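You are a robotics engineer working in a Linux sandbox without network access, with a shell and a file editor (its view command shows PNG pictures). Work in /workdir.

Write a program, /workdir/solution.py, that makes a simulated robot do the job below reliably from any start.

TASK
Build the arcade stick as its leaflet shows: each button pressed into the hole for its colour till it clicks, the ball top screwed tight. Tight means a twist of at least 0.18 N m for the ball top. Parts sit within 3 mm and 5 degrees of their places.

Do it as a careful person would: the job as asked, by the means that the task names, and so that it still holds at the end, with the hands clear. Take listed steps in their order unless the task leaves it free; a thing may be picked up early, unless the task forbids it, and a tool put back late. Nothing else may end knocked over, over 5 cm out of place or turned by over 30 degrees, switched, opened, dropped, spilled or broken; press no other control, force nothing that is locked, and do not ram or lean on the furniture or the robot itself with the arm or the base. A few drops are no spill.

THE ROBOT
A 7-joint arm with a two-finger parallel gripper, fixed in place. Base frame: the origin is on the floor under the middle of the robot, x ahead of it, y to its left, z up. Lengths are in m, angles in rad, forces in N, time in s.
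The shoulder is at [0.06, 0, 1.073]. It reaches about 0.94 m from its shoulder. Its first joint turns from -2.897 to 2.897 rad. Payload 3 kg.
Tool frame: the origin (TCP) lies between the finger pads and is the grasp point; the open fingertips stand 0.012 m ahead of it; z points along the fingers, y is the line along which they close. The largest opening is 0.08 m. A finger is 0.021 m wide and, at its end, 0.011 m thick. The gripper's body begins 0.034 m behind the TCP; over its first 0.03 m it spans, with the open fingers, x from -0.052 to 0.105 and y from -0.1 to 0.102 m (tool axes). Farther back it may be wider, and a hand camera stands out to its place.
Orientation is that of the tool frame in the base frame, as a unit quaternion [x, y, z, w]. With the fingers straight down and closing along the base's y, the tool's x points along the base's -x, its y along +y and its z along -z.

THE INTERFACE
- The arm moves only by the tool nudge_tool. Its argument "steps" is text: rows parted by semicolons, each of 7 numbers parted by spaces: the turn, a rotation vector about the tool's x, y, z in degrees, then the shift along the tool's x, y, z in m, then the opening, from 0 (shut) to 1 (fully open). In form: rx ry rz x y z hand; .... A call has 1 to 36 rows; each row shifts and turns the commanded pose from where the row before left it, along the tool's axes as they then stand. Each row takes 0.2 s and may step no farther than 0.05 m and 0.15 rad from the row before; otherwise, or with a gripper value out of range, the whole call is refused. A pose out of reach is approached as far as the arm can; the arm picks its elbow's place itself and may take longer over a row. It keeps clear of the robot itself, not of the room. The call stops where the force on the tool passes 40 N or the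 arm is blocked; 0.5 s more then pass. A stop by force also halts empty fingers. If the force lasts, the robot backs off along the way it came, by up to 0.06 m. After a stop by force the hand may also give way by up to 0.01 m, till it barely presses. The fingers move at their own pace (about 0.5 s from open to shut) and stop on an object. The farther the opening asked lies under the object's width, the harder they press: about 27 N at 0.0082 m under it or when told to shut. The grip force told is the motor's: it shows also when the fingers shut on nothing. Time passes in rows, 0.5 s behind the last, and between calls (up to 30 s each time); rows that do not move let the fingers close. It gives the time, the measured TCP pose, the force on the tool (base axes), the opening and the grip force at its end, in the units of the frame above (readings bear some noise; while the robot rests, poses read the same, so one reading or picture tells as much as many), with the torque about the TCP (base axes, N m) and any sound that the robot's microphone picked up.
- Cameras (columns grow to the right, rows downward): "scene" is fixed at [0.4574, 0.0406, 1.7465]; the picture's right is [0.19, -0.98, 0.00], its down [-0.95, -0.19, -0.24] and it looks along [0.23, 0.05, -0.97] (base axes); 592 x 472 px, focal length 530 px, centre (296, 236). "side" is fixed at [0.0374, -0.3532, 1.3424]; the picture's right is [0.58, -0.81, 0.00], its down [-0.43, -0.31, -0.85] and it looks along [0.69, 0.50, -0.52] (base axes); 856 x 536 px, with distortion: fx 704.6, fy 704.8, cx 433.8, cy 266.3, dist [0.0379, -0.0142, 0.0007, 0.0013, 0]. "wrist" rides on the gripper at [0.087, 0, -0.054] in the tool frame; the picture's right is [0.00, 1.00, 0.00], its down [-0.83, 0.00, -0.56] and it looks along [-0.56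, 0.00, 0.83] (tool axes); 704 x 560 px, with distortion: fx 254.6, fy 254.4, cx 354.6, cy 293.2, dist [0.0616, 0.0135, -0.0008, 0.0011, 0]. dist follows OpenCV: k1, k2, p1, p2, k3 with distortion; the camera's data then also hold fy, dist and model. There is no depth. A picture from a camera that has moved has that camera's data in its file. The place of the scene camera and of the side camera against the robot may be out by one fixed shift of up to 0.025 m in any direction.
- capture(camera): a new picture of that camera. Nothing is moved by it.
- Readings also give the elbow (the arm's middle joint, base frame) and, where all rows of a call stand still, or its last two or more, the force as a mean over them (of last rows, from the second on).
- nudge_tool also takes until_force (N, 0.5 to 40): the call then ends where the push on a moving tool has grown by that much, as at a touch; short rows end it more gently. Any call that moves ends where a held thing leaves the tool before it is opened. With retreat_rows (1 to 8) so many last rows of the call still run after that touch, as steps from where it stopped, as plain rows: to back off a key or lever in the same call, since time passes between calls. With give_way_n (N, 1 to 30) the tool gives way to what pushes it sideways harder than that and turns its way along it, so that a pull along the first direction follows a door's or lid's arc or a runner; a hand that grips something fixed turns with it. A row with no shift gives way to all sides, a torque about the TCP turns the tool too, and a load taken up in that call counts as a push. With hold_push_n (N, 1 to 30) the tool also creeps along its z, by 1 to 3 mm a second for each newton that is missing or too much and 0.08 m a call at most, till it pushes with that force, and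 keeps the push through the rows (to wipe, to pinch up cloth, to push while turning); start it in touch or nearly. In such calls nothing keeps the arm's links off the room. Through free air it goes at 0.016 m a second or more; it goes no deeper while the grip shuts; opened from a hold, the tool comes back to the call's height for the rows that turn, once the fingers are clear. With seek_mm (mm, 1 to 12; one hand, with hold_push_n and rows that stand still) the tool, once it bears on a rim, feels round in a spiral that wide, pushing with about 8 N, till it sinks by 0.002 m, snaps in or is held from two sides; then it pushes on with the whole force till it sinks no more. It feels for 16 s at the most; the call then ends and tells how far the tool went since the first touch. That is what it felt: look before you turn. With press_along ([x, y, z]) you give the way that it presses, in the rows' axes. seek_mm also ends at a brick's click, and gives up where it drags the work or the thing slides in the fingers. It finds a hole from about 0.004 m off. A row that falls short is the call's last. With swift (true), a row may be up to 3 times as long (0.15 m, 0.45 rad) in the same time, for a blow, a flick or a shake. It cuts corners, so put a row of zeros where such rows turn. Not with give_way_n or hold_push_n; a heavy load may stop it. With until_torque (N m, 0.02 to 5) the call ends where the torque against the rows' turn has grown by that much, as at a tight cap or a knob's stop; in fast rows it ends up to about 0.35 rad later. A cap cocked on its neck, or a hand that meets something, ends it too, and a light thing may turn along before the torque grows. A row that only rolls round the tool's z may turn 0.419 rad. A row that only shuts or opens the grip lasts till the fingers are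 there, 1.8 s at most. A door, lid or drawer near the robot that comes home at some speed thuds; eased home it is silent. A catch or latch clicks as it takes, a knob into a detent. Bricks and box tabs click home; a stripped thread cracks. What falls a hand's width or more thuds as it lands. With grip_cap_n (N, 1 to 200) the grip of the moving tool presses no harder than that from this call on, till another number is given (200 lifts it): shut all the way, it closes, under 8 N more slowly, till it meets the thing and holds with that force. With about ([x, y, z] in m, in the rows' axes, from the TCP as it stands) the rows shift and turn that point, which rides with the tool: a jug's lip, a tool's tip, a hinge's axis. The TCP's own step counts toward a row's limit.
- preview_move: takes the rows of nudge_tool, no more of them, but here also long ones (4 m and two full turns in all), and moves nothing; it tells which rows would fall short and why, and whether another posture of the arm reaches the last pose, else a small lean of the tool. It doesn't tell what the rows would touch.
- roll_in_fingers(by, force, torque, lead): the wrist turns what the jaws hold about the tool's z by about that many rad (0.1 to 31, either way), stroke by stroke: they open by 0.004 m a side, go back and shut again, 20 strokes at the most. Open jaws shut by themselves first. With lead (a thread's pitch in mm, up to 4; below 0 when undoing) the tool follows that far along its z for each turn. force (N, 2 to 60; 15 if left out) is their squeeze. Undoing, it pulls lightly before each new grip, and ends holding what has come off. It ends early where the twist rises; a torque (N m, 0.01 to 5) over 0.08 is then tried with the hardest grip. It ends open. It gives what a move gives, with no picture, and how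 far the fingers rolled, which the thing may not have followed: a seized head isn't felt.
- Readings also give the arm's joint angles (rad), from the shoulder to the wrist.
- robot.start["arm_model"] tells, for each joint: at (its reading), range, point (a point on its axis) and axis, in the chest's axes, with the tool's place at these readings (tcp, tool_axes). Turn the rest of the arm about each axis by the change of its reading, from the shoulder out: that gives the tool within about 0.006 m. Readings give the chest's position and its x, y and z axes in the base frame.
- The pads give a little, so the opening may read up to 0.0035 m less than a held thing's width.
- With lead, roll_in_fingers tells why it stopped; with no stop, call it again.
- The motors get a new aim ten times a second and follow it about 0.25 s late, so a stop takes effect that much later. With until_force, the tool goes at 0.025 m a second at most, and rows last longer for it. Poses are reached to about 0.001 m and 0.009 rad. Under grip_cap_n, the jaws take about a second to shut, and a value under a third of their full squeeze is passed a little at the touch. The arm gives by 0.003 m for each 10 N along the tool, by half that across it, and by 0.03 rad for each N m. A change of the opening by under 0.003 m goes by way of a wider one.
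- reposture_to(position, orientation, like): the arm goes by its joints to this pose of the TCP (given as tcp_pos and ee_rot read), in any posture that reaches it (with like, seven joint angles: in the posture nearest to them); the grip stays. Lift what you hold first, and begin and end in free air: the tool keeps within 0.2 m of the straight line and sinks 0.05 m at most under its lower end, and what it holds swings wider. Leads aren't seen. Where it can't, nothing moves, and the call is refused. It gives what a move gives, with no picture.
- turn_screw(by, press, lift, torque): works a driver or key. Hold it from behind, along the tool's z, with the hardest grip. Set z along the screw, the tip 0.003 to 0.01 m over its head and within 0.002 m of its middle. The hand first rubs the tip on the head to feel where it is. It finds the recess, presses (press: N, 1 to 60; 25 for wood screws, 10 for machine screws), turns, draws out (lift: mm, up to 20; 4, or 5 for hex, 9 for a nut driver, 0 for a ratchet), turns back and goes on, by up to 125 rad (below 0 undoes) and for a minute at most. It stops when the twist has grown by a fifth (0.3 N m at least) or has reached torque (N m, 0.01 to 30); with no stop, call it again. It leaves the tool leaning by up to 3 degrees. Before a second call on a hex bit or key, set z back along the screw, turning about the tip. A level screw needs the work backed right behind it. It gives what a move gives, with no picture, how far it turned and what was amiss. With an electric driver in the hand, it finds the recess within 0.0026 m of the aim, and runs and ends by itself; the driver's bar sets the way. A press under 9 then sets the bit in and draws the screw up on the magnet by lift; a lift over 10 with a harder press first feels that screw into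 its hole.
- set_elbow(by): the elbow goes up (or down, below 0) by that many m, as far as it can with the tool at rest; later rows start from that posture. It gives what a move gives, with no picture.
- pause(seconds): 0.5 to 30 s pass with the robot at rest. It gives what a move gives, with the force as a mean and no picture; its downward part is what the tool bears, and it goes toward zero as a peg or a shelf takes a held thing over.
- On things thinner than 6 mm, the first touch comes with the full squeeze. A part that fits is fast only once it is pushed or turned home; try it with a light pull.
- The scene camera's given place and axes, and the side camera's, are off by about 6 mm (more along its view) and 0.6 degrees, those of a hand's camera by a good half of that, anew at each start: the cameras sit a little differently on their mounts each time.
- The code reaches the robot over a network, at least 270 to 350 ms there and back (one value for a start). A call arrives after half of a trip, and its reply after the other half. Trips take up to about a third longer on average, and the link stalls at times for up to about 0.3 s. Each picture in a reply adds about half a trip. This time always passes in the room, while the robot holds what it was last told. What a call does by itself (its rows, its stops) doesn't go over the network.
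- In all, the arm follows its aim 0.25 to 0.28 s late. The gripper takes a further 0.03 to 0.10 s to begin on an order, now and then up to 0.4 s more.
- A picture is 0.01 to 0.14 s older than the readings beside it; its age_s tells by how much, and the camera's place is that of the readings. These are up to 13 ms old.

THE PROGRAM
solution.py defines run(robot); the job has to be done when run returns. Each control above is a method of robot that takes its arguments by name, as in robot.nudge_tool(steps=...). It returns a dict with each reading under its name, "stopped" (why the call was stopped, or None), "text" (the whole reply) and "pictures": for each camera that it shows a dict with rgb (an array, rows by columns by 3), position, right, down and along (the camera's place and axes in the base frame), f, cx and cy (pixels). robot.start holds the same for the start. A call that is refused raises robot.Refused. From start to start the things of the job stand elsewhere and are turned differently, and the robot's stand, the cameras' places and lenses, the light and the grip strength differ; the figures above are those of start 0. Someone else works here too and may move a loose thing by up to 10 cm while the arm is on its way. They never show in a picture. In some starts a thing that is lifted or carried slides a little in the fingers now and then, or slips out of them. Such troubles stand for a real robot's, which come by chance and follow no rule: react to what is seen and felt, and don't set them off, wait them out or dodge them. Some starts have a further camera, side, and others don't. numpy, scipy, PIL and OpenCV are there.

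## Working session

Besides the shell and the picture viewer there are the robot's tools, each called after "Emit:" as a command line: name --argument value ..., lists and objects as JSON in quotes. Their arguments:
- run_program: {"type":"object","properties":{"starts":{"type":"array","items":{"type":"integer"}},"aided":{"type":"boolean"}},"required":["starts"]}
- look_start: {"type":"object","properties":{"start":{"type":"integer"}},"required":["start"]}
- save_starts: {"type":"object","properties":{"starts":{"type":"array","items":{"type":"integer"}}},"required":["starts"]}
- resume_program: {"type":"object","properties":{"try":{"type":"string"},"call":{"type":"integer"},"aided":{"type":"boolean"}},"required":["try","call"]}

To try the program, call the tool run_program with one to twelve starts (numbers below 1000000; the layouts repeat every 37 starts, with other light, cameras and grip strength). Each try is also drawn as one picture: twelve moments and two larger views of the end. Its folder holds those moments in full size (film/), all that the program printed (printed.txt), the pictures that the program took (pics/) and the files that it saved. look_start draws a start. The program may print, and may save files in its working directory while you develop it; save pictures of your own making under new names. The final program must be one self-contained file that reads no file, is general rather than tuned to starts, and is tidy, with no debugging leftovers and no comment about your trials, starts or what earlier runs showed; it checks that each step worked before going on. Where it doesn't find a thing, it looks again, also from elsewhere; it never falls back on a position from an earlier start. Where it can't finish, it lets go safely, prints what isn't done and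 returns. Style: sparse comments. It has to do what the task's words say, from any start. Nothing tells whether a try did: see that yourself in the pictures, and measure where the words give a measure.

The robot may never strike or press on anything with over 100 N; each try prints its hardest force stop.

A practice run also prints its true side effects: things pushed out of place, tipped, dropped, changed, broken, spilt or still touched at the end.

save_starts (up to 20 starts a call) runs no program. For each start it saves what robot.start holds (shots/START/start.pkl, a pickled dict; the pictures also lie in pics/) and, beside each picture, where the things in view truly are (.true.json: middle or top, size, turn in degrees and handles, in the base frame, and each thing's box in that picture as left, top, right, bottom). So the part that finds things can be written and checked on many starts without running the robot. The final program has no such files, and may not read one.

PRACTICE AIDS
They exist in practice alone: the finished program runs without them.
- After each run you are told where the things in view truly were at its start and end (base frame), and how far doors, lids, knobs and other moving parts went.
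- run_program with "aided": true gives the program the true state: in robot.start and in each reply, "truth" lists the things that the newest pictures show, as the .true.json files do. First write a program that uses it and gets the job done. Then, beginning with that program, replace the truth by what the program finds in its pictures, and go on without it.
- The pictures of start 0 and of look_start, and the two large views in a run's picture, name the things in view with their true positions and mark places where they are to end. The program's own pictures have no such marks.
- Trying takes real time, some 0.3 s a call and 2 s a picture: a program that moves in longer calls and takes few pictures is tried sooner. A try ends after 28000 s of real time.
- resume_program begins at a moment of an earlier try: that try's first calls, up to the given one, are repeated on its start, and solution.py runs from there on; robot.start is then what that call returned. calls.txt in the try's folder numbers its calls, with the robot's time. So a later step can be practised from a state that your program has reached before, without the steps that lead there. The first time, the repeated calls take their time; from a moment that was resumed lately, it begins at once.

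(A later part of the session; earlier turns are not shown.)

```bash
cd /workdir && sed -n 304,392p src/c_job.py
```

```text
            poses[:, :3] += axes * 6.5 * MM
        fingertips = np.abs(tool_axes(poses)[:, 2]) @ [10.5 * MM, gap / 2 + 11 * MM, 12 * MM]
        poses[:, 2] = np.maximum(poses[:, 2], self.scene.floor_under(part.centre) + fingertips + 2.5 * MM)
        if part.stands or skew:
            return poses, costs + 1.2 * np.abs(pitch) + 1.5 * (part.kind == "ball") * (np.abs(pitch) > 0.03), axes
        held = np.einsum("ni,nij->nj", axes, tool_axes(poses))
        righted = poses_of(part.centre, yaws[which], np.clip(upright_pitch(held), PITCHES[1], PITCHES[-2]))
        lean = np.arccos(np.clip((tool_axes(righted)[:, 2] * held).sum(1), -1, 1))
        return poses, costs + 0.3 * np.abs(pitch) + 3 * lean, axes

    def plan_grasp(self, parts):
        """The first of the parts that can be got at, its axis as it is taken, the opening and the route.
        In a tight corner the part is taken off its middle, and the hand may roll."""
        leeways = [(11 * MM, False), (7 * MM, False), (7 * MM, True)]
        for skew, (slack, cornered), part in product(np.radians([0, 90, 15, 75, 30, 60]), leeways, parts):
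            if skew and (part.stands or part.kind == "ball"):
                continue
            gap = 2 * part.shape.radius * np.cos(skew) + part.shape.height * np.sin(skew) + slack
            may_roll = cornered and part.stands and part.kind != "washer"
            goals, costs, axes = self.grasps(part, skew, gap, np.radians([0, -10, 10, -20, 20] if may_roll else [0]))
            if cornered and part.stands:
                goals[:, :2] += 5 * MM * np.sign(goals[:, 4:5].round(3)) * np.c_[np.cos(goals[:, 3]), np.sin(goals[:, 3])]
            try:
                index, route = self.plan(goals, costs, gap, part, margin_cut=3 * MM * cornered)
            except Setback:
                continue
            return part, axes[index], gap, route
        return None

    def work_for_grasp(self, kind):
        """Where there is no grasp: looks again, tries other postures, and at last makes room."""
        scene = self.scene
        self.view_from_above(self.find(kind)[0].centre, 0.2, 0.0)
        for twist in (-0.7, 0.7, 0.0):
            if self.plan_grasp(self.find(kind)):
                return
            self.regroup(twist)
        parts = self.find(kind)
        if self.plan_grasp(parts):
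            return
        loose, scene.loose = scene.loose, parts[:1]
        crowded, scene.loose = self.plan_grasp(parts[:1]), loose
        near = sorted(loose, key=lambda other: distance(other.centre, parts[0].centre))[:4 if crowded else 1]
        if not any(self.drag(part) for part in near if part.confirmed):
            raise Setback("the part is out of reach")

    def drag(self, part):
        """Draws a part towards more room with the shut fingertips on its top. Tells whether there was a way to."""
        arm, (yaws, _) = self.arm, self.yaws()
        yaw, pitch = lattice(yaws, PITCHES).T
        goals = poses_of(at_height(part.centre, part.points[:, 2].max() + 3 * MM), yaw, pitch)
        lowest_edge = np.c_[-np.clip(pitch / 0.35, -1, 1) * 10.5 * MM, 0 * pitch, 0 * pitch + 12 * MM]
        goals[:, :3] -= np.einsum("nij,nj->ni", tool_axes(goals), lowest_edge)
        try:
            _, route = self.plan(goals, 4 * np.abs(pitch), 0.0, part, margin_cut=2 * MM)
        except Setback:
            return False
        shifts = np.pad(np.r_[0.03 * circle(16), 0.05 * circle(16)], ((0, 0), (0, 4)))
        ways = np.linspace(0, 1, 6)[:, None, None] * shifts
        room, costs = self.room_at((at_height(part.centre, self.scene.desk) + ways[..., :3]).reshape(-1, 3), part)
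        room = room.reshape(6, -1)
        hand = self.gaps((route[-1] + ways).reshape(-1, 6), 0.0, part).reshape(6, len(shifts), -1).min((0, 2))
        free = (hand > -2 * MM) & (room.min(0) > np.minimum(room[0] - MM, part.shape.radius + 8 * MM))
        if part.kind == "washer" or not free.any():
            return False
        shift = shifts[np.argmin(costs[-len(shifts):] + 100 * ~free)]
        arm.gap = 0.0
        self.move(*route[1:-1])
        self.observe()
        if any(distance(other.centre, part.centre) < 5 * MM for other in self.scene.loose):
            if not self.feel(raised(route[-1], 3 * MM)) and self.feel(raised(route[-1], -7 * MM), 0.5 * MM, 1.5):
                arm.move(arm.pose + shift, step=1.5 * MM, hold_push_n=3, press_along=(-UP @ arm.axes).tolist())
            self.rise()
            self.scene.lose(part.kind)
            self.observe()
        return True

    def close_in(self, kind):
        """Brings the open fingers round a part, looking again at each stage."""
        arm, scene, stage, case_checked, efforts = self.arm, self.scene, 0, False, 0
        for _ in range(16):
            grasp = self.plan_grasp(self.find(kind))
            if grasp is None:
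                if efforts == 4:
                    raise Setback("the part is out of reach")
                self.work_for_grasp(kind)
                stage, efforts = 0, efforts + 1
                continue
            part, axis, arm.gap, route = grasp
```

```bash
cd /workdir && grep -n "def \|^class " src/a_see.py && sed -n "/def locate_case/,/def locate_stand/p" src/a_see.py && cat src/dbg.py src/exp.py
```

```text
43:class Shape:
47:    def __init__(self, colour, rings, grip_height, foot=1.0):
55:    def at(self, centre, axis=UP):
61:class Part:
72:    def shape(self):
76:    def stands(self):
80:    def points(self):
84:def unit(v):
88:def distance(a, b):
92:def wrap(angle):
96:def circle(n):
101:def about_z(angle):
106:def lattice(*ticks):
110:def to_world(frame, points):
115:def to_local(frame, points):
119:def box_distance(points, half):
124:def prism(beside, above):
129:def disc(radius):
134:def depth_inside(mask):
138:def opened(mask, radius):
142:def filled(mask, area):
147:def convex_hull(mask):
152:def large_patches(mask, area):
172:def finger_points(gap):
180:def panel_edges():
185:    def line(a, b, normal, inset):
206:class View:
209:    def __init__(self, picture, tool_position, tool_axes, gap):
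220:    def aim(self, correction):
225:    def prepare(self, correction, white):
240:    def from_tool(self, points):
243:    def project(self, points):
253:    def ray(self, pixel):
257:    def on_plane(self, pixel, z):
261:    def scale(self, point):
265:    def cover(self, solids, grow=0):
273:    def sample(self, image, points, outside=0.0):
278:    def around(self, points, margin):
292:    def whites(self, grid, hidden):
297:    def mask(self, colour):
306:class Grid:
309:    def __init__(self, centre, z, half, step):
314:    def read(self, image, points):
318:    def distance_to(self, mask):
321:    def search(self, image, pattern, half, turns, reach=np.inf):
328:        def attempt(yaw):
338:def contrast(inside, outside):
342:def panel_pattern(points):
351:def stand_pattern(points):
356:def trace_edges(view, case, chosen, reach):
375:def edge_errors(view, case, traced, bias):
380:def solve(errors, start, scale=0.5, rounds=8):
394:def outline_fit(view, part, pose, start):
410:        def errors(x):
420:def looks_dark(view, part, surroundings):
432:def overlap(view, mask, part):
445:def ball_hole(view, ball, others):
464:class Scene:
467:    def __init__(self):
475:    def prepare(self, view):
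479:    def fitted_parts(self):
482:    def fitted_solids(self, case):
485:    def case_solids(self):
489:    def visible_edges(self, view, case, hidden):
500:    def fit_case(self, view, case, hidden, free=(0, 1, 3)):
517:    def search_case(self, view, hidden, free=(0, 1, 3)):
524:    def locate_case(self, view, held=None):
541:    def take_white(self, view):
551:    def calibrate(self, views, traced):
553:        def errors(x):
570:    def floor_under(self, point, kind=None):
579:    def hole_outlines(self):
582:    def hide_known(self, view, held=None):
590:    def shows_in_place(self, view, step):
604:    def count_loose(self, kind):
607:    def detect(self, view, among_clutter=False):
625:    def identify(self, view, kind, pixel, radius, among_clutter):
652:    def shown(self, view, part):
658:    def fit_resting(self, view, part):
666:        def lying(x):
683:    def agreement(self, view, part):
687:    def in_open(self, view, point):
694:    def locate_stand(self, view):
704:    def update(self, view, held=None):
721:    def lose(self, kind):
728:    def follow_ball(self, view, ball):
733:    def merge(self, view, old, new):
743:    def is_gone(self, view, part):
749:    def gather(self, view):
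763:    def map_desk(self, shoulder):
792:    def map_sheets(self, cells, ahead):
802:    def clutter_gaps(self, points):
810:    def room_gaps(self, points):
817:    def gaps(self, points, but=None):
819:        def post(base, radius, top):
822:        def parts(some):
    def locate_case(self, view, held=None):
        """Follows the case, which may have been moved. Tells whether it could be measured."""
        hidden = view.hand | view.cover([held.points] if held else [], 4)
        case, share, _ = self.fit_case(view, self.case, hidden)
        self.case_in_doubt = False
        if share < 0.8:
            grid = Grid(self.case, self.case[2], 0.3, 4 * MM)
            image = view.whites(grid, hidden)
            frame, score = grid.search(image, panel_pattern, 0.19, self.case[3:], 0.12)
            gain = score - (image * panel_pattern(to_local(self.case, grid.points))).sum()
            fits = [(case, share), self.fit_case(view, frame, hidden)[:2], self.search_case(view, hidden)[:2]]
            case, share = max(fits, key=lambda fit: fit[1])
            self.case_in_doubt = share <= 0.6 and gain > 0.08
        if share > 0.6:
            self.case = case
        return share > 0.6

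    def take_white(self, view):
        """Takes the light's colour from the panel, or from the grey hand before the case is found."""
        colours = view.rgb[depth_inside(view.hand) > 6]
        if self.case is not None:
            points = lattice(np.linspace(-0.12, 0.12, 25), np.linspace(-0.05, 0.08, 14), [0])
            colours = view.sample(view.rgb, to_world(self.case, points)[None])[0]
        colours = colours[(colours.min(1) > 0.6 * np.median(colours)) & (colours.max(1) < 245)]
        if len(colours) > 20:
            self.white = np.median(colours / colours.mean(1, keepdims=True), 0)

    def calibrate(self, views, traced):
        """Fits the camera's mount, the case and the desk's height to several views of the panel."""
        def errors(x):
            for view in views:
                view.aim(x[4:10])
            pixels = [edge_errors(view, x[:4], edges, x[10] / MM) for view, edges in zip(views, traced)]
            return np.concatenate(pixels + [x[4:7] / 0.01, x[7:10] / 0.02])

        x = solve(errors, np.r_[self.case, self.correction, 0.0], 8.0)
        for _ in range(2):
            x = solve(errors, x)
            errors(x)
            traced = [trace_edges(v, x[:4], self.visible_edges(v, x[:4], v.hand), 2 * MM) for v in views]
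        worst = max(np.median(np.abs(edge_errors(v, x[:4], e, x[10] / MM))) for v, e in zip(views, traced))
        if worst < 0.6:
            self.case, self.correction, self.edge_bias = x[:4], x[4:10], x[10] / MM
            self.desk = x[2] - CASE_HEIGHT
        return worst < 0.6

    def floor_under(self, point, kind=None):
        """The height at which a part of this kind rests at this place."""
        if box_distance(to_local(self.case, point), PANEL_HALF) < 0:
            return self.case[2]
        if self.stand is not None and box_distance(to_local(self.stand, point), STAND_HALF) < 0:
            on_peg = kind == "washer" and distance(point, self.stand) < 28 * MM
            return self.desk + (WASHER_REST if on_peg else STAND_HEIGHT)
        return self.desk

    def hole_outlines(self):
        return [to_world(self.case, hole + np.c_[r * circle(24), np.zeros(24)]) for hole, r in zip(HOLES, HOLE_RADII)]

    def hide_known(self, view, held=None):
        """Marks the pixels in which no loose part can be made out."""
        panel = to_world(self.case, CASE_CORNERS[1::2] * [0.96, 0.94, 0])
        view.panel, view.panel_height = view.cover([panel]), self.case[2]
        sides = view.cover(self.case_solids()[:1], 2) & ~view.panel
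        known = self.hole_outlines() + self.case_solids()[1:] + ([held.points] if held else [])
        view.hidden = view.hand | sides | view.cover(known, 2)

    def shows_in_place(self, view, step):
        """Whether a picture shows a step's part at its place on the case."""
        kind, local = STEPS[step]
        colour, points = SHAPES[kind].colour, to_world(self.case, SHAPES[kind].at(local))
        piece = view.around(points, 12 * MM * view.scale(points[0]))
        others = [solid for other, solid in enumerate(self.fitted_solids(self.case)) if other != step]
        piece.hidden = piece.hand | piece.cover(others * (kind != "ball") + self.hole_outlines() * (kind == "start"))
        inside = piece.cover([points[points[:, 2] > self.case[2] - MM]]) & ~piece.hidden
        around = piece.cover([points], 9 * MM * view.scale(points[0])) & ~piece.hidden
        if inside.sum() < 12:
            return False
        dark = piece.light < 0.6 * np.percentile(piece.light[around], 70)
        return (piece.mask(colour) & (dark | (colour in COLOURS)))[inside].mean() > 0.45

    def count_loose(self, kind):
        return sum(needed == kind for needed, _ in STEPS[self.done:])

    def detect(self, view, among_clutter=False):
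        """The loose parts that a picture shows."""
        found, highlight = [], (20 * MM * view.focal[0] / (view.position[2] - self.desk)) ** 2
        for colour in [*COLOURS, "black", "grey"]:
            kinds = [kind for kind in SHAPES if SHAPES[kind].colour == colour and self.count_loose(kind)]
            depth = depth_inside(filled(view.mask(colour), highlight))
            for _ in range(40 if kinds else 0):
                _, radius, _, pixel = cv2.minMaxLoc(depth)
                if radius < 1.9:
                    break
                cv2.circle(depth, pixel, int(1.8 * radius + 2), 0, -1)
                found += [self.identify(view, kind, pixel, radius, among_clutter) for kind in kinds]
        kept = []
        for part in sorted(filter(None, found), key=lambda p: -p.match):
            if all(distance(part.centre, other.centre) > 18 * MM for other in kept):
                kept.append(part)
        return kept

    def identify(self, view, kind, pixel, radius, among_clutter):
        """The part of this kind that a blob is, if it has the size and shape and stands free."""
        shape = SHAPES[kind]
        spot = view.on_plane(pixel, self.case[2] + shape.height / 2)
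        if box_distance(to_local(self.case, spot), PANEL_HALF) > 0:
            spot = view.on_plane(pixel, self.desk + 18 * MM)
        spot = view.on_plane(pixel, self.floor_under(spot, kind) + shape.height / 2)
        pixels, sight = view.scale(spot), unit(view.position - spot)
        if not 0.45 < (radius + 0.5) / pixels / shape.radius < 1.45 or sight[2] < 0.5:
            return None
        if kind != "washer" and self.floor_under(spot, "washer") > self.floor_under(spot):
            return None
        piece = view.around(shape.at(spot), 14 * MM * pixels + 5)
        ring = piece.cover([shape.at(spot)], 12 * MM * pixels + 2) & ~piece.hidden
        ring &= ~piece.cover([shape.at(spot)], 4 * MM * pixels + 1)
        ground = piece.wood | (np.linalg.norm(piece.chroma, axis=2) > 0.45) | piece.panel
        if not ring.any() or ground[ring].mean() < 0.4 or not (among_clutter or self.in_open(view, spot)):
            return None
        part = self.fit_resting(view, Part(kind, spot))
        if part.match < (0.6 if among_clutter else 0.7) or self.shown(view, part) < 0.7:
            return None
        if shape.colour not in COLOURS and not looks_dark(piece, part, ring):
            return None
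        part.sight, part.picture = sight, piece
        part.blur = 10 * MM * (1.05 - part.match) + 1 / pixels / sight[2]
        return part

    def shown(self, view, part):
        """The share of a part's place that a picture shows."""
        piece = view.around(part.points, 2)
        inside = piece.cover([part.points]) & ~piece.hidden
        return inside.sum() / max(cv2.contourArea(cv2.convexHull(view.project(part.points).astype(np.float32))), 1)

    def fit_resting(self, view, part):
        """Fits a part that rests on something: standing, or lying if that agrees clearly better."""
        shape, floor = part.shape, self.floor_under(part.centre, part.kind)
        upright = outline_fit(view, part, lambda x: (np.append(x, floor + shape.height / 2), UP), part.centre[:2])
        old = next((old for old in self.loose if old.kind == part.kind and distance(old.centre, part.centre) < 0.02), None)
        if part.kind not in self.may_lie or not (0.35 < upright.match < 0.88 or old and not old.stands):
            return upright

        def lying(x):
            axis = unit(about_z(x[2] * 50)[:, 0] + shape.lean * UP)
            return np.append(x[:2], floor - shape.at(0, axis)[:, 2].min()), axis

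        turns = np.radians(np.arange(0, 180 if part.kind == "sleeve" else 360, 60)) / 50
        fallen = max((outline_fit(view, part, lying, np.append(upright.centre[:2], turn)) for turn in turns),
                     key=lambda fit: fit.match)
        lead = fallen.match - upright.match
        if old and old.picture and old.sight @ unit(view.position - part.centre) < 0.975:
            mask = old.picture.mask(shape.colour)
            lead += overlap(old.picture, mask, fallen) - overlap(old.picture, mask, upright)
            if not old.stands:
                lead = max(lead, overlap(old.picture, mask, old) + self.agreement(view, old)
                           - overlap(old.picture, mask, upright) - upright.match)
        end_on = (fallen.axis[:2] @ unit((view.position - part.centre)[:2])) ** 2
        return fallen if lead > 0.06 + 0.1 * end_on * (old is None or old.stands) else upright

    def agreement(self, view, part):
        piece = view.around(part.points, 10 * MM * view.scale(part.centre))
        return overlap(piece, piece.mask(part.shape.colour), part)

    def in_open(self, view, point):
        """Whether a point is over the desk, with no clutter between it and the camera."""
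        if self.walls is None:
            return True
        sight = point + np.linspace(0, 1, 40)[:, None] * (view.position - point)
        return self.grid.read(self.off_desk, point[None])[0] < 5 * MM and np.min(self.clutter_gaps(sight)) > 9 * MM

    def locate_stand(self, view):


# ---- practice-only tracing
import pickle, time, traceback, sys
np.set_printoptions(suppress=True, precision=1, linewidth=200)
LOG = open('log.txt', 'w'); SHOTS = []
def say(*a): print(*a, file=LOG, flush=True)
class Spy:
    def __init__(s, robot): s.r = robot; s.start = robot.start; s.Refused = robot.Refused; s.truth = None; s.n = 0; s.t = 0; s.leant = 0
    def __getattr__(s, name):
        f = getattr(s.r, name)
        def call(**k):
            r = f(**k); s.n += 1
            if name == 'capture': s.truth = r.get('truth'); s.pic = r['pictures']['wrist']; return r
            if 'tcp_pos' not in r: return r
            s.t = r['time']
            if s.t > TMAX[0]: TMAX[0] += 500; raise Failed('too long for practice')
            if 'leant on' in r['text'] and s.leant < 2: s.leant += 1; print('LEANT@%d' % s.n, [l for l in r['text'].split('\n') if 'leant' in l])
            skip = ('time','tcp_pos','ee_rot','ft_force','moment','grip_width','grip_force','joint angles','elbow','joints allow','chest','stops so far','hardest press')
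            extra = [l for l in r['text'].split('\n') if not l.startswith(skip)]
            fr = sys._getframe(1); who = []
            while fr: who.append(fr.f_code.co_name); fr = fr.f_back
            who = [w for w in who if w in vars(Builder) and w != 'attempt'][:3]
            say(s.n, name[:5], '<'.join(who), 't%.0f' % s.t, 'rows', k.get('steps','').count(';')+1, np.array(r['tcp_pos'])*1000, 'F', r['ft_force'], 'Mz', r['moment'][2], 'w%.1f' % (r['grip_width']*1000), 'q', '[%s]' % ' '.join('%.2f' % v for v in r['joint angles']), extra or '', r['stopped'] or '')
            return r
        return call
_look, _observe, _plan, _run = Builder.look, Builder.observe, Builder.plan, run
NAME = {'start':'small','sleeve':'shaft','washer':'dust','ball':'ball'}
def terr(b, p):
    T = [a for a in b.robot.truth or [] if a['name'].startswith(NAME.get(p.kind, 'arcade b'))]
    if not T: return ''
    a = min(T, key=lambda a: np.linalg.norm(p.centre - a['centre'])); return 'err%s tilt%d' % ((p.centre - a['centre'])*1000, a['tilt'])
def look(b):
    v = _look(b); sc = b.scene; fr = sys._getframe(1); who = []
    while fr: who.append(fr.f_code.co_name); fr = fr.f_back
    who = [w for w in who if w in vars(Builder) and w not in ('attempt', 'observe')][:2]
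    pic = dict(b.robot.pic); pic['rgb'] = cv2.imencode('.jpg', pic['rgb'], [cv2.IMWRITE_JPEG_QUALITY, 98, cv2.IMWRITE_JPEG_SAMPLING_FACTOR, cv2.IMWRITE_JPEG_SAMPLING_FACTOR_444])[1]
    SHOTS.append(dict(pic=pic, p=v.tool_position, R=v.tool_axes, w=v.gap, truth=b.robot.truth, n=b.robot.n, who=who, held=b.held and (b.held.kind, b.held.centre, b.held.axis),
        state=dict(correction=sc.correction, edge_bias=sc.edge_bias, white=sc.white, desk=sc.desk, case=sc.case, stand=sc.stand, done=sc.done, may_lie=set(sc.may_lie))))
    say(b.robot.n, 'LOOK #%d' % (len(SHOTS)-1), who, 'cpu%.0f' % time.process_time(), ('held ' + b.held.kind + ' ' + terr(b, b.carried())) if b.held else '')
    if b.held:
        a = min([a for a in b.robot.truth or [] if a['name'].startswith(NAME.get(b.held.kind, 'arcade b'))], key=lambda a: np.linalg.norm(b.arm.position - a['centre']), default=None)
        if a: say('    in hand', (a['centre'] - b.arm.position) @ b.arm.axes * 1000, 'believed', b.held.centre * 1000)
    return v
ORACLE = False
def observe(b):
    v = _observe(b); sc = b.scene
    if ORACLE:
        for kind in ('start', 'sleeve', 'washer'):
            a = next((a for a in b.robot.truth or [] if a['name'].startswith(NAME[kind])), None)
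            if a and sc.count_loose(kind) and not (b.held and b.held.kind == kind) and a['tilt'] < 10:
                sc.loose = [p for p in sc.loose if p.kind != kind and distance(p.centre, np.array(a['centre'])) > .015] + [Part(kind, np.array(a['centre']), UP, .9, .001, UP, True)]
    T = [a for a in b.robot.truth or [] if 'case' in a['name']]
    near = min(sc.loose, key=lambda p: distance(p.centre, b.arm.position), default=None)
    say('    case', 'DOUBT' if sc.case_in_doubt else v.case_seen, sc.case[:3]*1000, (sc.case[:2]-T[0]['centre'][:2])*1000 if T else '', 'loose', ' '.join(p.kind[:2]+'%d' % (p.match*100)+('L' if p.axis[2] < .9 else '')+('' if p.confirmed else '?') for p in sc.loose),
        ('ball tilt %.0f az %.0f ev %.2f' % (np.degrees(np.arccos(sc.ball_axis[2])), np.degrees(np.arctan2(sc.ball_axis[1], sc.ball_axis[0])), sc.ball_evidence)) if sc.done == 11 else '',
        ('| near %s %s %s' % (near.kind, near.centre*1000, terr(b, near))) if near and distance(near.centre, b.arm.position) < .03 else '')
    return v
def plan(b, goals, costs, gap, *a, **k):
    try: i, route = _plan(b, goals, costs, gap, *a, **k)
    except Setback:
        say('    NOPLAN', goals[0][:3]*1000, len(goals)); raise
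    g = route[-1]; say('    plan', g[:3]*1000, 'spin %.0f pitch %.0f' % (np.degrees(g[3]-b.arm.bearing(g)), np.degrees(g[4])) + ' roll %.0f' % np.degrees(g[5]) * bool(g[5]), 'legs', len(route), 'gaps', np.minimum(b.gaps(g[None], gap, *a)[0]*1000, 99).astype(int))
    return i, route
Builder.look, Builder.observe, Builder.plan = look, observe, plan
def sinit(s, why):
    Exception.__init__(s, why)
    if why != 'no free way': print('again@%d:' % B.robot.n, why); say('!!!! SETBACK', why); COUNT.append(why)
    if len(COUNT) == LIMIT: COUNT.append(0); raise Failed('too many setbacks for practice')
COUNT, LIMIT, TMAX = [], 5, [2300]
Setback.__init__ = sinit
_init = Builder.__init__
def init(b, robot):
    global B; B = b; _init(b, robot)
Builder.__init__ = init
def run(robot):
    spy = Spy(robot)
    try: _run(spy)
    except Exception: print(traceback.format_exc()[-600:]); say(traceback.format_exc())
    finally:
        print('calls', spy.n, 'pics', len(SHOTS), 'simt', spy.t, 'cpu', round(time.process_time()))
        sc = B.scene
        pickle.dump(SHOTS, open('shots.pkl', 'wb'))
        if sc.grid: pickle.dump({k: getattr(sc, k) for k in ('to_mat','to_tall','to_sheet','past_sheet_edge','off_desk','walls')} | dict(corner=sc.grid.corner), open('map.pkl', 'wb'))
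def _run(robot):
    b = Builder(robot); arm = b.arm
    b.move(b.polar(1.4, .40, .3), b.polar(1.0, .40, .3)); arm.untwist()
    n = np.array([-0.71018538, 0.70401472]); edge = .4297; along = np.array([n[1], -n[0]]); yaw = np.arctan2(n[1], n[0])
    for pitch, d0, dy in ((0, .15, 0), (-20, .11, 0), (-40, .06, 0), (30, .11, np.pi), (50, .08, np.pi)):
        p = arm.unwound(np.r_[n * (edge - d0) + along * .52, .74 + .12, yaw + dy, np.radians(pitch)])
        back = p - np.r_[n * .1, 0, 0, 0]
        b.move(at_height(arm.pose, .95), at_height(back, .95), p); arm.gap = 0
        for k in range(70):
            r = arm.robot.nudge_tool(steps=" ".join(map(str, [0, 0, 0, *(.002 * np.r_[n, 0] @ arm.axes), 0])) + ";0 0 0 0 0 0 0"); arm.read(r)
            if 'leant' in r['text'] or abs(arm.force[:2] @ n) > 3: break
        pv, ax, pos, turn = arm.chain(arm.joints[None]); w, fa, side = pv[0, 4], ax[0, 4], ax[0, 5]; N = np.r_[n, 0]
        print(pitch, k, 'leant' in r['text'], 'tcp %.0f wrist %.0f' % ((edge + .017 - arm.position @ N) * 1000, (edge + .017 - w @ N) * 1000), 'n in link5 (cross, side, fore) %.2f %.2f %.2f' % (np.cross(side, fa) @ N, side @ N, fa @ N), np.round(arm.joints, 2).tolist())
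        b.move(back)
```

```bash
cd /workdir && cat src/b_arm.py
```

```text
MAST = np.array([-0.165, 0.17])  # the scene camera's, on the robot's stand
STRAIGHT = 0.47  # the elbow's angle at full stretch


def poses_of(positions, yaw, pitch=0.0, roll=0.0):
    """Poses of the tool. A pitch above zero lifts the camera's side of the hand, a roll lifts one finger."""
    return np.stack(np.broadcast_arrays(*np.moveaxis(positions, -1, 0), yaw, pitch, roll), -1)


def tool_axes(poses):
    yaw, pitch, roll = poses[..., 3], poses[..., 4:5], poses[..., 5:]
    ahead = np.stack([np.cos(yaw), np.sin(yaw), np.zeros_like(yaw)], -1)
    up = np.cos(roll) * UP + np.sin(roll) * np.cross(UP, ahead)
    return np.stack([np.sin(pitch) * up - np.cos(pitch) * ahead, np.cross(up, ahead),
                     -np.cos(pitch) * up - np.sin(pitch) * ahead], -1)


def raised(pose, by):
    return pose + by * np.eye(6)[2]


def at_height(poses, z):
    poses = np.array(poses, float)
    poses[..., 2] = z
    return poses


def hand_points(gap):
    """Surface points of the fingers, the palm, the camera on its stalk and the box opposite."""
    across = np.linspace(-102, 102, 19)
    x, y = lattice([-29, -19, -10, 0, 10, 19, 29], across).T
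    palm = np.c_[x, y, -np.maximum(np.interp(np.abs(x), [10, 19, 29], [23, 26, 31]), np.interp(np.abs(y), [66, 102], [23, 37]))]
    pieces = [palm, lattice([-33, 33], across[::2], [-38, -65, -100]), lattice([-53, -40], [-24, -8, 8, 24], [-47, -85]),
              lattice([45, 60], [0], [-60]), lattice([72, 88, 105], [-16, 0, 16], [-49, -78])]
    return np.concatenate([np.concatenate(pieces) * MM, *finger_points(gap)])


class Arm:
    """Moves the tool, and foresees how the joints will follow it."""

    def __init__(self, robot):
        self.robot, self.heard, self.mounts = robot, "", []
        start, model = robot.start, robot.start["arm_model"]
        chest, axes = np.array(start["chest position"]), np.array(start["chest axes"])
        self.rest, self.limits = np.array(model["at"]), np.array(model["range"])
        self.pivots, self.pivot_axes = chest + model["point"] @ axes, unit(model["axis"] @ axes)
        self.rest_tool = chest + model["tcp"] @ axes, (model["tool_axes"] @ axes).T
        self.shoulder, self.limits[3, 0] = self.pivots[0], STRAIGHT
        self.read(start)
        self.gap = self.width

    def read(self, reply):
        self.position, self.axes = np.array(reply["tcp_pos"]), Rotation.from_quat(reply["ee_rot"]).as_matrix()
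        self.joints, self.width = np.array(reply["joint angles"]), reply["grip_width"]
        self.force = np.array(reply["ft_force"])
        self.heard += "".join(line for line in reply["text"].splitlines() if line.startswith("heard"))
        return reply["stopped"] or ("a pose is out of reach" if "out of reach" in reply["text"] else None)

    def bearing(self, poses):
        return np.arctan2(poses[..., 1] - self.shoulder[1], poses[..., 0] - self.shoulder[0])

    def unwound(self, poses):
        """The poses with the yaws at which the wrist's last joint reaches them."""
        poses = np.array(poses, float)
        middle = self.bearing(poses) - self.limits[6].mean()
        poses[..., 3] = middle + wrap(poses[..., 3] - middle)
        return poses

    @property
    def pose(self):
        yaw, middle = np.arctan2(-self.axes[0, 1], self.axes[1, 1]), self.bearing(self.position) - self.joints[6]
        pitch, roll = np.arctan2(self.axes[2, 0], -self.axes[2, 2]), -np.arcsin(self.axes[2, 1])
        return poses_of(self.position, middle + wrap(yaw - middle), pitch, roll)

    def capture(self):
        """A wrist picture. The camera's place is read more finely than the tool's, so it renews that too."""
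        picture = self.robot.capture(camera="wrist")["pictures"]["wrist"]
        view = View(picture, self.position, self.axes, self.width)
        position, axes = view.given
        self.mounts.append(axes.T @ np.c_[self.axes, self.position - position])
        mount = np.mean(self.mounts, 0)
        self.axes = view.tool_axes = Rotation.from_matrix(axes @ mount[:, :3]).as_matrix()
        self.position = view.tool_position = position + axes @ mount[:, 3]
        return view

    def follow(self, poses, **options):
        """Takes one row to each pose; gives the reason if it was stopped."""
        for first in range(0, len(poses), 34):
            position, axes, rows = self.position, self.axes, []
            for pose in poses[first:first + 34]:
                turned = tool_axes(pose)
                turn = Rotation.from_matrix(axes.T @ turned).as_rotvec(degrees=True)
                rows.append([*turn, *(pose[:3] - position) @ axes])
                position, axes = pose[:3], turned
            stopped = self.nudge(rows + [[0] * 6] * 2, **options)
            if stopped:
                return stopped
        return None

    def nudge(self, rows, **options):
        steps = ";".join(" ".join(f"{value:.6f}" for value in (*row, min(self.gap / 0.08, 1))) for row in rows)
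        return self.read(self.robot.nudge_tool(steps=steps, **options))

    def move(self, *waypoints, step=0.03, **options):
        poses, last = [], self.pose
        for goal in waypoints:
            change = goal - last
            rows = max(np.linalg.norm(change[:3]) / step, Rotation.from_matrix(tool_axes(last).T @ tool_axes(last + change / 9)).magnitude() * 9 / 0.11)
            if rows > 0.02 or goal is waypoints[-1]:
                poses += list(np.linspace(last, goal, int(np.ceil(rows)) + 1 + (rows == 0))[1:])
                last = goal
        return self.follow(poses, **options)

    def grip(self, gap):
        self.gap = gap
        self.nudge([[0] * 6] * 2)

    def chain(self, joints):
        """The pivots, their axes and the tool's place for each row of joint angles."""
        turn, shift, pivots, axes = np.tile(np.eye(3), (len(joints), 1, 1)), np.zeros((len(joints), 3)), [], []
        for pivot, axis, angles in zip(self.pivots, self.pivot_axes, (joints - self.rest).T):
            pivots.append(turn @ pivot + shift)
            axes.append(turn @ axis)
            turn = turn @ Rotation.from_rotvec(angles[:, None] * axis).as_matrix()
            shift = pivots[-1] - turn @ pivot
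        return np.stack(pivots, 1), np.stack(axes, 1), turn @ self.rest_tool[0] + shift, turn @ self.rest_tool[1]

    def outline(self, pivots, axes, position, turn):
        """The centres of balls that hold the forearm and the wrist, and how far they are clear of the robot."""
        wrist, forearm, side = pivots[:, 4], axes[:, 4], axes[:, 5]
        balls = np.array([wrist + 0.1 * side, wrist + 0.08 * side - 0.09 * forearm, pivots[:, 3]]
                         + [wrist - back * forearm for back in (0, 0.18, 0.28)]
                         + [position - back * turn[..., 2] for back in (0.135, 0.18, 0.225)])
        offsets = [balls[..., :2] - MAST] + [balls - self.shoulder - hub * axes[:, 1] for hub in (-0.07, 0.07)]
        return balls, np.min([np.linalg.norm(offset, axis=2) for offset in offsets], (0, 1)) - 0.125

    def foresee(self, paths, granted):
        """For each path of poses: whether the joints can follow it, the arm's outline on the way and the elbow's bend
        at its end. The first few poses are taken for granted."""
        joints, slacks, outlines = np.tile(self.joints, (len(paths), 1)), [], []
        model_error = self.chain(self.joints[None])[2] - self.position
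        for poses in paths.transpose(1, 0, 2):
            for _ in range(3):
                pivots, axes, position, turn = self.chain(joints)
                error = np.c_[poses[:, :3] + model_error - position,
                              Rotation.from_matrix(tool_axes(poses) @ turn.transpose(0, 2, 1)).as_rotvec()]
                rates = np.concatenate([np.cross(axes, position[:, None] - pivots), axes], 2)
                pull = np.linalg.solve(rates.transpose(0, 2, 1) @ rates + 1e-5 * np.eye(6), error[..., None])
                joints = joints + np.clip((rates @ pull)[..., 0], -0.5, 0.5)
                joints[:, 3] = np.maximum(joints[:, 3], STRAIGHT + 0.05)
            balls, clear = self.outline(pivots, axes, position, turn)
            slacks.append(np.c_[joints - self.limits[:, 0] - 0.06, self.limits[:, 1] - 0.06 - joints, clear,
                                3 * MM - np.abs(error)])
            outlines.append(balls)
        able = (np.min(slacks[granted:], 0) > np.minimum(slacks[granted - 1] - 2 * MM, 0)).all(1)
        return able, np.transpose(outlines, (2, 0, 1, 3)), joints[:, 3] - STRAIGHT

    def is_twisted(self):
        return abs(self.joints[2]) > 0.6

    def reposture(self, pose, twist):
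        """Goes to a pose by the joints, with the upper arm twisted about itself as asked."""
        bearing = self.bearing(pose)
        like = [bearing - twist, self.joints[1], twist, self.joints[3], 0, 1.1, bearing - pose[3]]
        try:
            self.read(self.robot.reposture_to(position=pose[:3].tolist(), like=[float(angle) for angle in like],
                                              orientation=Rotation.from_matrix(tool_axes(pose)).as_quat().tolist()))
        except self.robot.Refused:
            pass

    def set_twist(self, twist):
        """Raises the elbow first: an upright upper arm twists without swinging the rest about."""
        if self.is_twisted():
            self.read(self.robot.set_elbow(by=0.3))
        self.reposture(self.pose, twist)
```

```bash
cd /workdir && sed -n 1,83p src/a_see.py && sed -n 156,180p src/a_see.py && cat lg.py
```

```text
"""Assembles the arcade stick: nine buttons, then the shaft sleeve, the dust washer and the ball top.

All is measured with the wrist camera, which is first calibrated on the case's panel.
A tool pose is (x, y, z, yaw, pitch, roll); at zero roll the fingers close along a level line.
"""
import copy
from dataclasses import dataclass, field, replace
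from itertools import chain, product

import cv2
import numpy as np
from scipy.ndimage import map_coordinates
from scipy.spatial.transform import Rotation

MM = 0.001
UP = np.array([0.0, 0.0, 1.0])
USUAL_DESK_HEIGHT = 0.74
SIGHT_OFFSET = 1.4 * MM * UP  # the panel's edges look this much lower than they feel

# The case, in its own frame: x runs from the stick to the buttons, z up from the panel.
CASE_HALF = np.array([143, 98]) * MM
PANEL_HALF = np.array([141.8, 96.7]) * MM
CASE_HEIGHT = 53.6 * MM
HOLES = np.array([(-32, 66, 0), (2, 6, 0), (35.5, 20, 0), (71.5, 20, 0), (107.5, 14, 0),
                  (-5, -33, 0), (28.5, -19, 0), (64.5, -19, 0), (100.5, -25, 0)]) * MM
HOLE_RADII = np.array([12] + [15] * 8) * MM
STRIPES = np.array([(-130, 98, -62.4, -68.7), (-130, 54, -72.2, -78.5), (-130, 12, -82, -88.3)]) * MM
SHAFT = np.array([-84.5, -8, 0]) * MM
SHAFT_HEIGHT = 37 * MM
BUTTON_DEPTH = 18 * MM
STAND_HALF = np.array([100, 27.5]) * MM
STAND_HEIGHT, PEG_HEIGHT, PEG_PITCH, WASHER_REST = 11 * MM, 27 * MM, 65 * MM, 22 * MM

# Chroma is (a, b) = (log R/G, log B/G) against the panel's white. A colour is where all its i*a + j*b > k.
WOOD = np.array([0.20, -0.23])
COLOURS = {"teal": [(-0.75, -0.66, 0.13), (-1, 0, -0.04)],
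           "purple": [(0.75, 0.66, 0.20), (-0.3, 1, 0.02)],
           "red": [(1, 0, 0.55), (0.45, 1, 0), (0.2, -1, 0)],
           "orange": [(0.65, -0.76, 0.60), (-0.55, -1, 0), (1, 0.49, 0)],
           "yellow": [(0, -1, 0.56), (-1, -0.38, 0), (1, 0, -0.05)]}


class Shape:
    """A turned part, given as (height, radius) rings in mm from its underside up. Its foot stands in shade
    and mirrors the desk, so the outline there is trusted less."""

    def __init__(self, colour, rings, grip_height, foot=1.0):
        rings = np.array(rings) * MM
        self.colour, self.grip_height = colour, grip_height * MM
        self.height, self.radius = rings.max(0)
        self.points = np.concatenate([np.c_[r * circle(36), np.full(36, h - self.height / 2)] for h, r in rings])
        self.lean = (self.radius - rings[0, 1]) / self.height * 1.4  # of its axis, when it lies
        self.trust = np.repeat(np.where(rings[:, 0] < 10 * MM, foot, 1.0), 36)

    def at(self, centre, axis=UP):
        mirror = axis + UP * np.copysign(1, axis[2])
        return centre + self.points @ (2 * np.outer(mirror, mirror) / (mirror @ mirror) - np.eye(3)) * np.sign(mirror[2])


@dataclass(eq=False)
class Part:
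    kind: str
    centre: np.ndarray
    axis: np.ndarray = field(default_factory=UP.copy)
    match: float = 0.0
    blur: float = 4 * MM  # how far out its place may be
    sight: np.ndarray = None  # the way to the camera that first saw it here
    confirmed: bool = False  # seen at the same place from two sides
    picture: "View" = None  # the piece of that first picture

    @property
    def shape(self):
        return SHAPES.get(self.kind, SPHERE)

    @property
    def stands(self):
        return self.axis[2] > 0.95

    @property
    def points(self):
        return self.shape.at(self.centre, self.axis)



BUTTON_RINGS = [(0, 14.3), (18, 14.7), (18, 16.5), (21, 16.5), (25.5, 12.3), (26, 8)]
BALL_RINGS = [(15.5 + 17.5 * np.sin(a), 17.5 * np.cos(a)) for a in np.radians(np.linspace(-62.3, 90, 17))]
SHAPES = {colour: Shape(colour, BUTTON_RINGS, 26.5, 0.4) for colour in ("teal", "orange", "purple", "yellow")}
SHAPES.update(start=Shape("black", [(h, r - 3) for h, r in BUTTON_RINGS], 26.5, 0.05),
              sleeve=Shape("black", [(0, 7), (28, 7)], 25, 0.3),
              washer=Shape("grey", [(0, 20), (2, 20)], 7),
              ball=Shape("red", BALL_RINGS, 18.5, 0.4))
SPHERE = Shape("red", [(17.5 + 17.5 * np.sin(a), 17.5 * np.cos(a)) for a in np.radians(np.linspace(-90, 90, 19))], 0)

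# The leaflet's steps with each part's centre on the case: start button, far row, near row, then the shaft's parts.
BUTTONS = ("start", "teal", "orange", "purple", "yellow", "purple", "yellow", "teal", "orange")
SEATS = [*zip(BUTTONS, HOLES - BUTTON_DEPTH * UP), ("sleeve", SHAFT), ("washer", SHAFT), ("ball", SHAFT + 28 * MM * UP)]
STEPS = [(kind, seat + SHAPES[kind].height / 2 * UP) for kind, seat in SEATS]


def finger_points(gap):
    """Surface points of both fingers in the tool frame."""
    outline = [(0, 12), (5.5, 12), (11, 12), (0, 4), (11, 4), (0, -4), (11, -4), (16, -4), (22, -4), (0, -13), (22, -13),
               (22, -23), (0, -34), (26, -34)]
    finger = np.array([(x, y + gap / 2 / MM, z) for x in (-10.5, 0, 10.5) for y, z in outline]) * MM
    return np.stack([finger, finger * [1, -1, 1]])


def panel_edges():
import sys,re,glob
# lg.py START|dir [from] [to] [pattern]
d=sorted(glob.glob('runs/*_start%s/log.txt'%sys.argv[1]))[-1][:-8] if sys.argv[1].isdigit() else sys.argv[1]
a,b=(int(sys.argv[2]),int(sys.argv[3])) if len(sys.argv)>3 else (0,10**6)
pat=sys.argv[4] if len(sys.argv)>4 else ''
n=0
for l in open(d+'/log.txt'):
    m=re.match(r'(\d+) ',l)
    if m: n=int(m.group(1))
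    if not a<=n<=b: continue
    l=re.sub(r"\['mean force[^\]]*\]'\]",'',l.rstrip())
    l=re.sub(r"'mean force[^\]]*\]',? ?",'',l)
    l=re.sub(r" q \[[^\]]*\]",'',l)
    l=re.sub(r"nudge (move<)*",'',l)
    l=re.sub(r"stopped in row (\d+): the force on the tool changed.*",r'TOUCH\1',l)
    l=re.sub(r"'stops so far[^']*',? ?",'',l).replace('[]','')
    l=re.sub(r"\s+",' ',l)
    l=re.sub(r"loose [^|]*",'',l) if 'loose' not in pat else l
    if re.search(pat,l): print(l[:200])
```

```bash
cd /workdir && sed -n '/def locate_stand/,$p' src/a_see.py
```

```text
    def locate_stand(self, view):
        grid = Grid(self.case, self.desk + STAND_HEIGHT, 0.55, 3 * MM)
        usable = view.wood & ~view.hand & ~view.cover(self.case_solids(), 4)
        tint = np.clip((-view.chroma[..., 1] - 0.5 * view.chroma[..., 0] - 0.13) / 0.13, 0, 1)
        image = view.sample((2 * tint - 1) * usable, grid.points)
        frame, score = grid.search(image, stand_pattern, 0.12, np.radians(np.arange(0, 180, 6)))
        before = -1 if self.stand is None else (image * stand_pattern(to_local(self.stand, grid.points))).sum()
        if score > max(0.7, before + 0.1):
            self.stand = frame

    def update(self, view, held=None):
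        """Takes in a picture; tells whether the case could be measured in it."""
        case_seen = self.locate_case(view, held)
        self.locate_stand(view)
        self.hide_known(view, held)
        found = self.detect(view)
        for ball in [part for part in found if part.kind == "ball"]:
            self.follow_ball(view, ball)
        for old in self.loose:
            new = next((part for part in found if distance(part.centre, old.centre) < 18 * MM), None)
            if new is not None:
                found[found.index(new)] = self.merge(view, old, new)
            elif self.count_loose(old.kind) and not self.is_gone(view, old):
                found.append(old)
        self.loose = found
        return case_seen

    def lose(self, kind):
        """Notes that a part may have fallen any way up."""
        if kind == "ball":
            self.ball_axis, self.ball_evidence = UP, 0.33
        elif kind != "washer":
            self.may_lie.add(kind)

    def follow_ball(self, view, ball):
        evidence, axis = ball_hole(view, ball, [part for part in self.loose if part.kind != "ball"])
        if evidence > self.ball_evidence:
            self.ball_axis, self.ball_evidence = axis, evidence

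    def merge(self, view, old, new):
        """What to believe of two sightings at nearly one place."""
        old.blur += 0.1 * MM
        if old.kind == new.kind and old.stands == new.stands and distance(old.centre, new.centre) < old.blur + new.blur:
            confirmed, sharper = old.confirmed or old.sight @ new.sight < 0.975, min(old, new, key=lambda part: part.blur)
            sharper.sight, sharper.picture, sharper.confirmed = old.sight, old.picture, confirmed
            return sharper
        still_fits = self.agreement(view, old) > new.match - 0.2
        return old if old.confirmed and old.blur < new.blur and still_fits else new

    def is_gone(self, view, part):
        if self.shown(view, part) < 0.7 or view.scale(part.centre) * part.shape.radius < 4:
            return False
        piece = view.around(part.points, 2)
        return piece.mask(part.shape.colour)[piece.cover([part.points])].mean() < 0.15

    def gather(self, view):
        """Adds what a picture shows of the desk's top to the evidence for the map."""
        if self.grid is None:
            self.grid = Grid(self.case, self.desk, 0.72, 4 * MM)
            self.votes = np.zeros((5, *self.grid.points.shape[:2]))
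        points = self.grid.points
        sight = view.sample(~(view.hand | view.cover(self.case_solids(), 2)), points) > 0.9
        sight &= unit(view.position - points)[..., 2] > 0.35
        glare = (np.linalg.norm(view.chroma - 0.6 * WOOD, axis=2) < 0.08) & (view.light > view.level)
        masks = view.wood, view.wood | glare, view.neutral & (view.light > 0.4 * view.level), ~view.neutral & ~view.wood
        self.votes += [sight * view.sample(mask, points) for mask in masks] + [sight]
        self.hide_known(view)
        self.sightings += self.detect(view, among_clutter=True)

    def map_desk(self, shoulder):
        """Finds the desk's edges and sorts what else stands on it by how high it may be."""
        grid, (wood, bare, pale, tinted, seen) = self.grid, self.votes
        top = large_patches(opened(wood > 0.6 * seen, 3), 0.01 / grid.step ** 2)
        rim = grid.points[top & (depth_inside(top) < 1.5) & (depth_inside(seen > 0) > 3)][:, :2]
        if len(rim) < 100:
            return False
        reach = rim @ circle(1440).T
        along = circle(1440)[np.exp((reach - reach.max(0)) / (3 * MM)).sum(0).argmax()]
        normals = np.array([along, -along, along[::-1] * [1, -1], along[::-1] * [-1, 1]])
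        limits = np.sort(grid.points[top][:, :2] @ normals.T, 0)[-20]
        front = np.argmax(normals @ shoulder[:2] - limits)
        closed = np.arange(4) != front
        self.walls = normals[closed], limits[closed] + 15 * MM  # a wall may stand at any edge but the front
        self.off_desk = (grid.points[..., :2] @ normals.T - limits).max(-1)

        other = (self.off_desk < -12 * MM) & (seen > 0) & (bare < 0.6)
        other &= box_distance(to_local(self.case, grid.points), CASE_HALF) > 12 * MM
        for part in self.sightings:
            if sum(p.kind == part.kind and distance(p.centre, part.centre) < 7 * MM for p in self.sightings) > 1:
                other &= np.linalg.norm(grid.points[..., :2] - part.centre[:2], axis=-1) > part.shape.radius + 18 * MM
        mat, sheet = (grid.distance_to(large_patches(opened(other & (votes > 0.6 * seen), 1), 0.012 / grid.step ** 2))
                      for votes in (tinted, pale))
        sheet = filled(sheet < 12 * MM, np.inf) & other & (mat > 0.08)
        mat = grid.distance_to(filled(mat < 8 * MM, np.inf)) + 8 * MM
        self.map_sheets(opened(sheet, 2), -normals[front])
        self.to_mat, self.to_tall = mat, grid.distance_to(opened(other & (mat > 0) & (self.to_sheet > 0), 2))
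        return True

    def map_sheets(self, cells, ahead):
        """A leaflet leans back from its front edge, over all the desk behind it."""
        depth, across = np.moveaxis(self.grid.points[..., :2] @ np.array([ahead, ahead[::-1] * [1, -1]]).T, -1, 0)
        lane = ((across - across.min()) / self.grid.step).astype(int)
        edge = np.full(lane.max() + 1, 9.0)
        np.minimum.at(edge, lane[cells], depth[cells])
        self.to_sheet = self.grid.distance_to(depth >= edge[lane])
        lanes = np.arange(len(edge)) * self.grid.step
        self.past_sheet_edge = depth - (edge + 0.25 * np.abs(lanes[:, None] - lanes)).min(1)[lane]

    def clutter_gaps(self, points):
        """Distances from points to the mat, to tall clutter and to the leaning leaflets."""
        height = points[..., 2] - self.desk
        mat, tall, sheet, past = (self.grid.read(image, points)
                                  for image in (self.to_mat, self.to_tall, self.to_sheet, self.past_sheet_edge))
        return [prism(mat, height - 0.04), prism(tall, height - 0.17),
                np.maximum(prism(sheet, height - 0.28), 0.43 * height - 0.9 * past)]

    def room_gaps(self, points):
        """Distances from points to the walls and the clutter."""
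        if self.walls is None:
            return [np.ones(points.shape[:-1])]
        normals, limits = self.walls
        return [(limits - points[..., :2] @ normals.T).min(-1), *self.clutter_gaps(points)]

    def gaps(self, points, but=None):
        """The least distance from each set of points to each kind of obstacle, less a margin for error."""
        def post(base, radius, top):
            return prism(np.linalg.norm(points[..., :2] - base[:2], axis=-1) - radius, z - top)

        def parts(some):
            return np.min([np.ones(z.shape)] + [post(p.centre, np.linalg.norm((p.points - p.centre)[:, :2], axis=1).max(),
                                                     p.points[:, 2].max()) for p in some if p is not but], 0)

        z, panel = points[..., 2], self.case[2]
        gaps = [gap - 5 * MM for gap in self.room_gaps(points)]
        gaps += [z - self.desk - MM, parts(self.loose) - 1.5 * MM, parts(self.fitted_parts()) - MM,
                 prism(box_distance(to_local(self.case, points), CASE_HALF + 2 * MM), z - panel - 2 * MM),
                 post(to_world(self.case, SHAFT), 6 * MM, panel + SHAFT_HEIGHT + 2 * MM)]
        if self.stand is not None:
            board = prism(box_distance(to_local(self.stand, points), STAND_HALF + 2 * MM), z - self.desk - STAND_HEIGHT)
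            pegs = [post(to_world(self.stand, np.array([k * PEG_PITCH, 0, 0])), 9 * MM, self.desk + PEG_HEIGHT)
                    for k in (-1, 0, 1)]
            gaps.append(np.min([board, *pegs], 0) - MM)
        return np.stack([gap.min(-1) for gap in gaps], -1)
```

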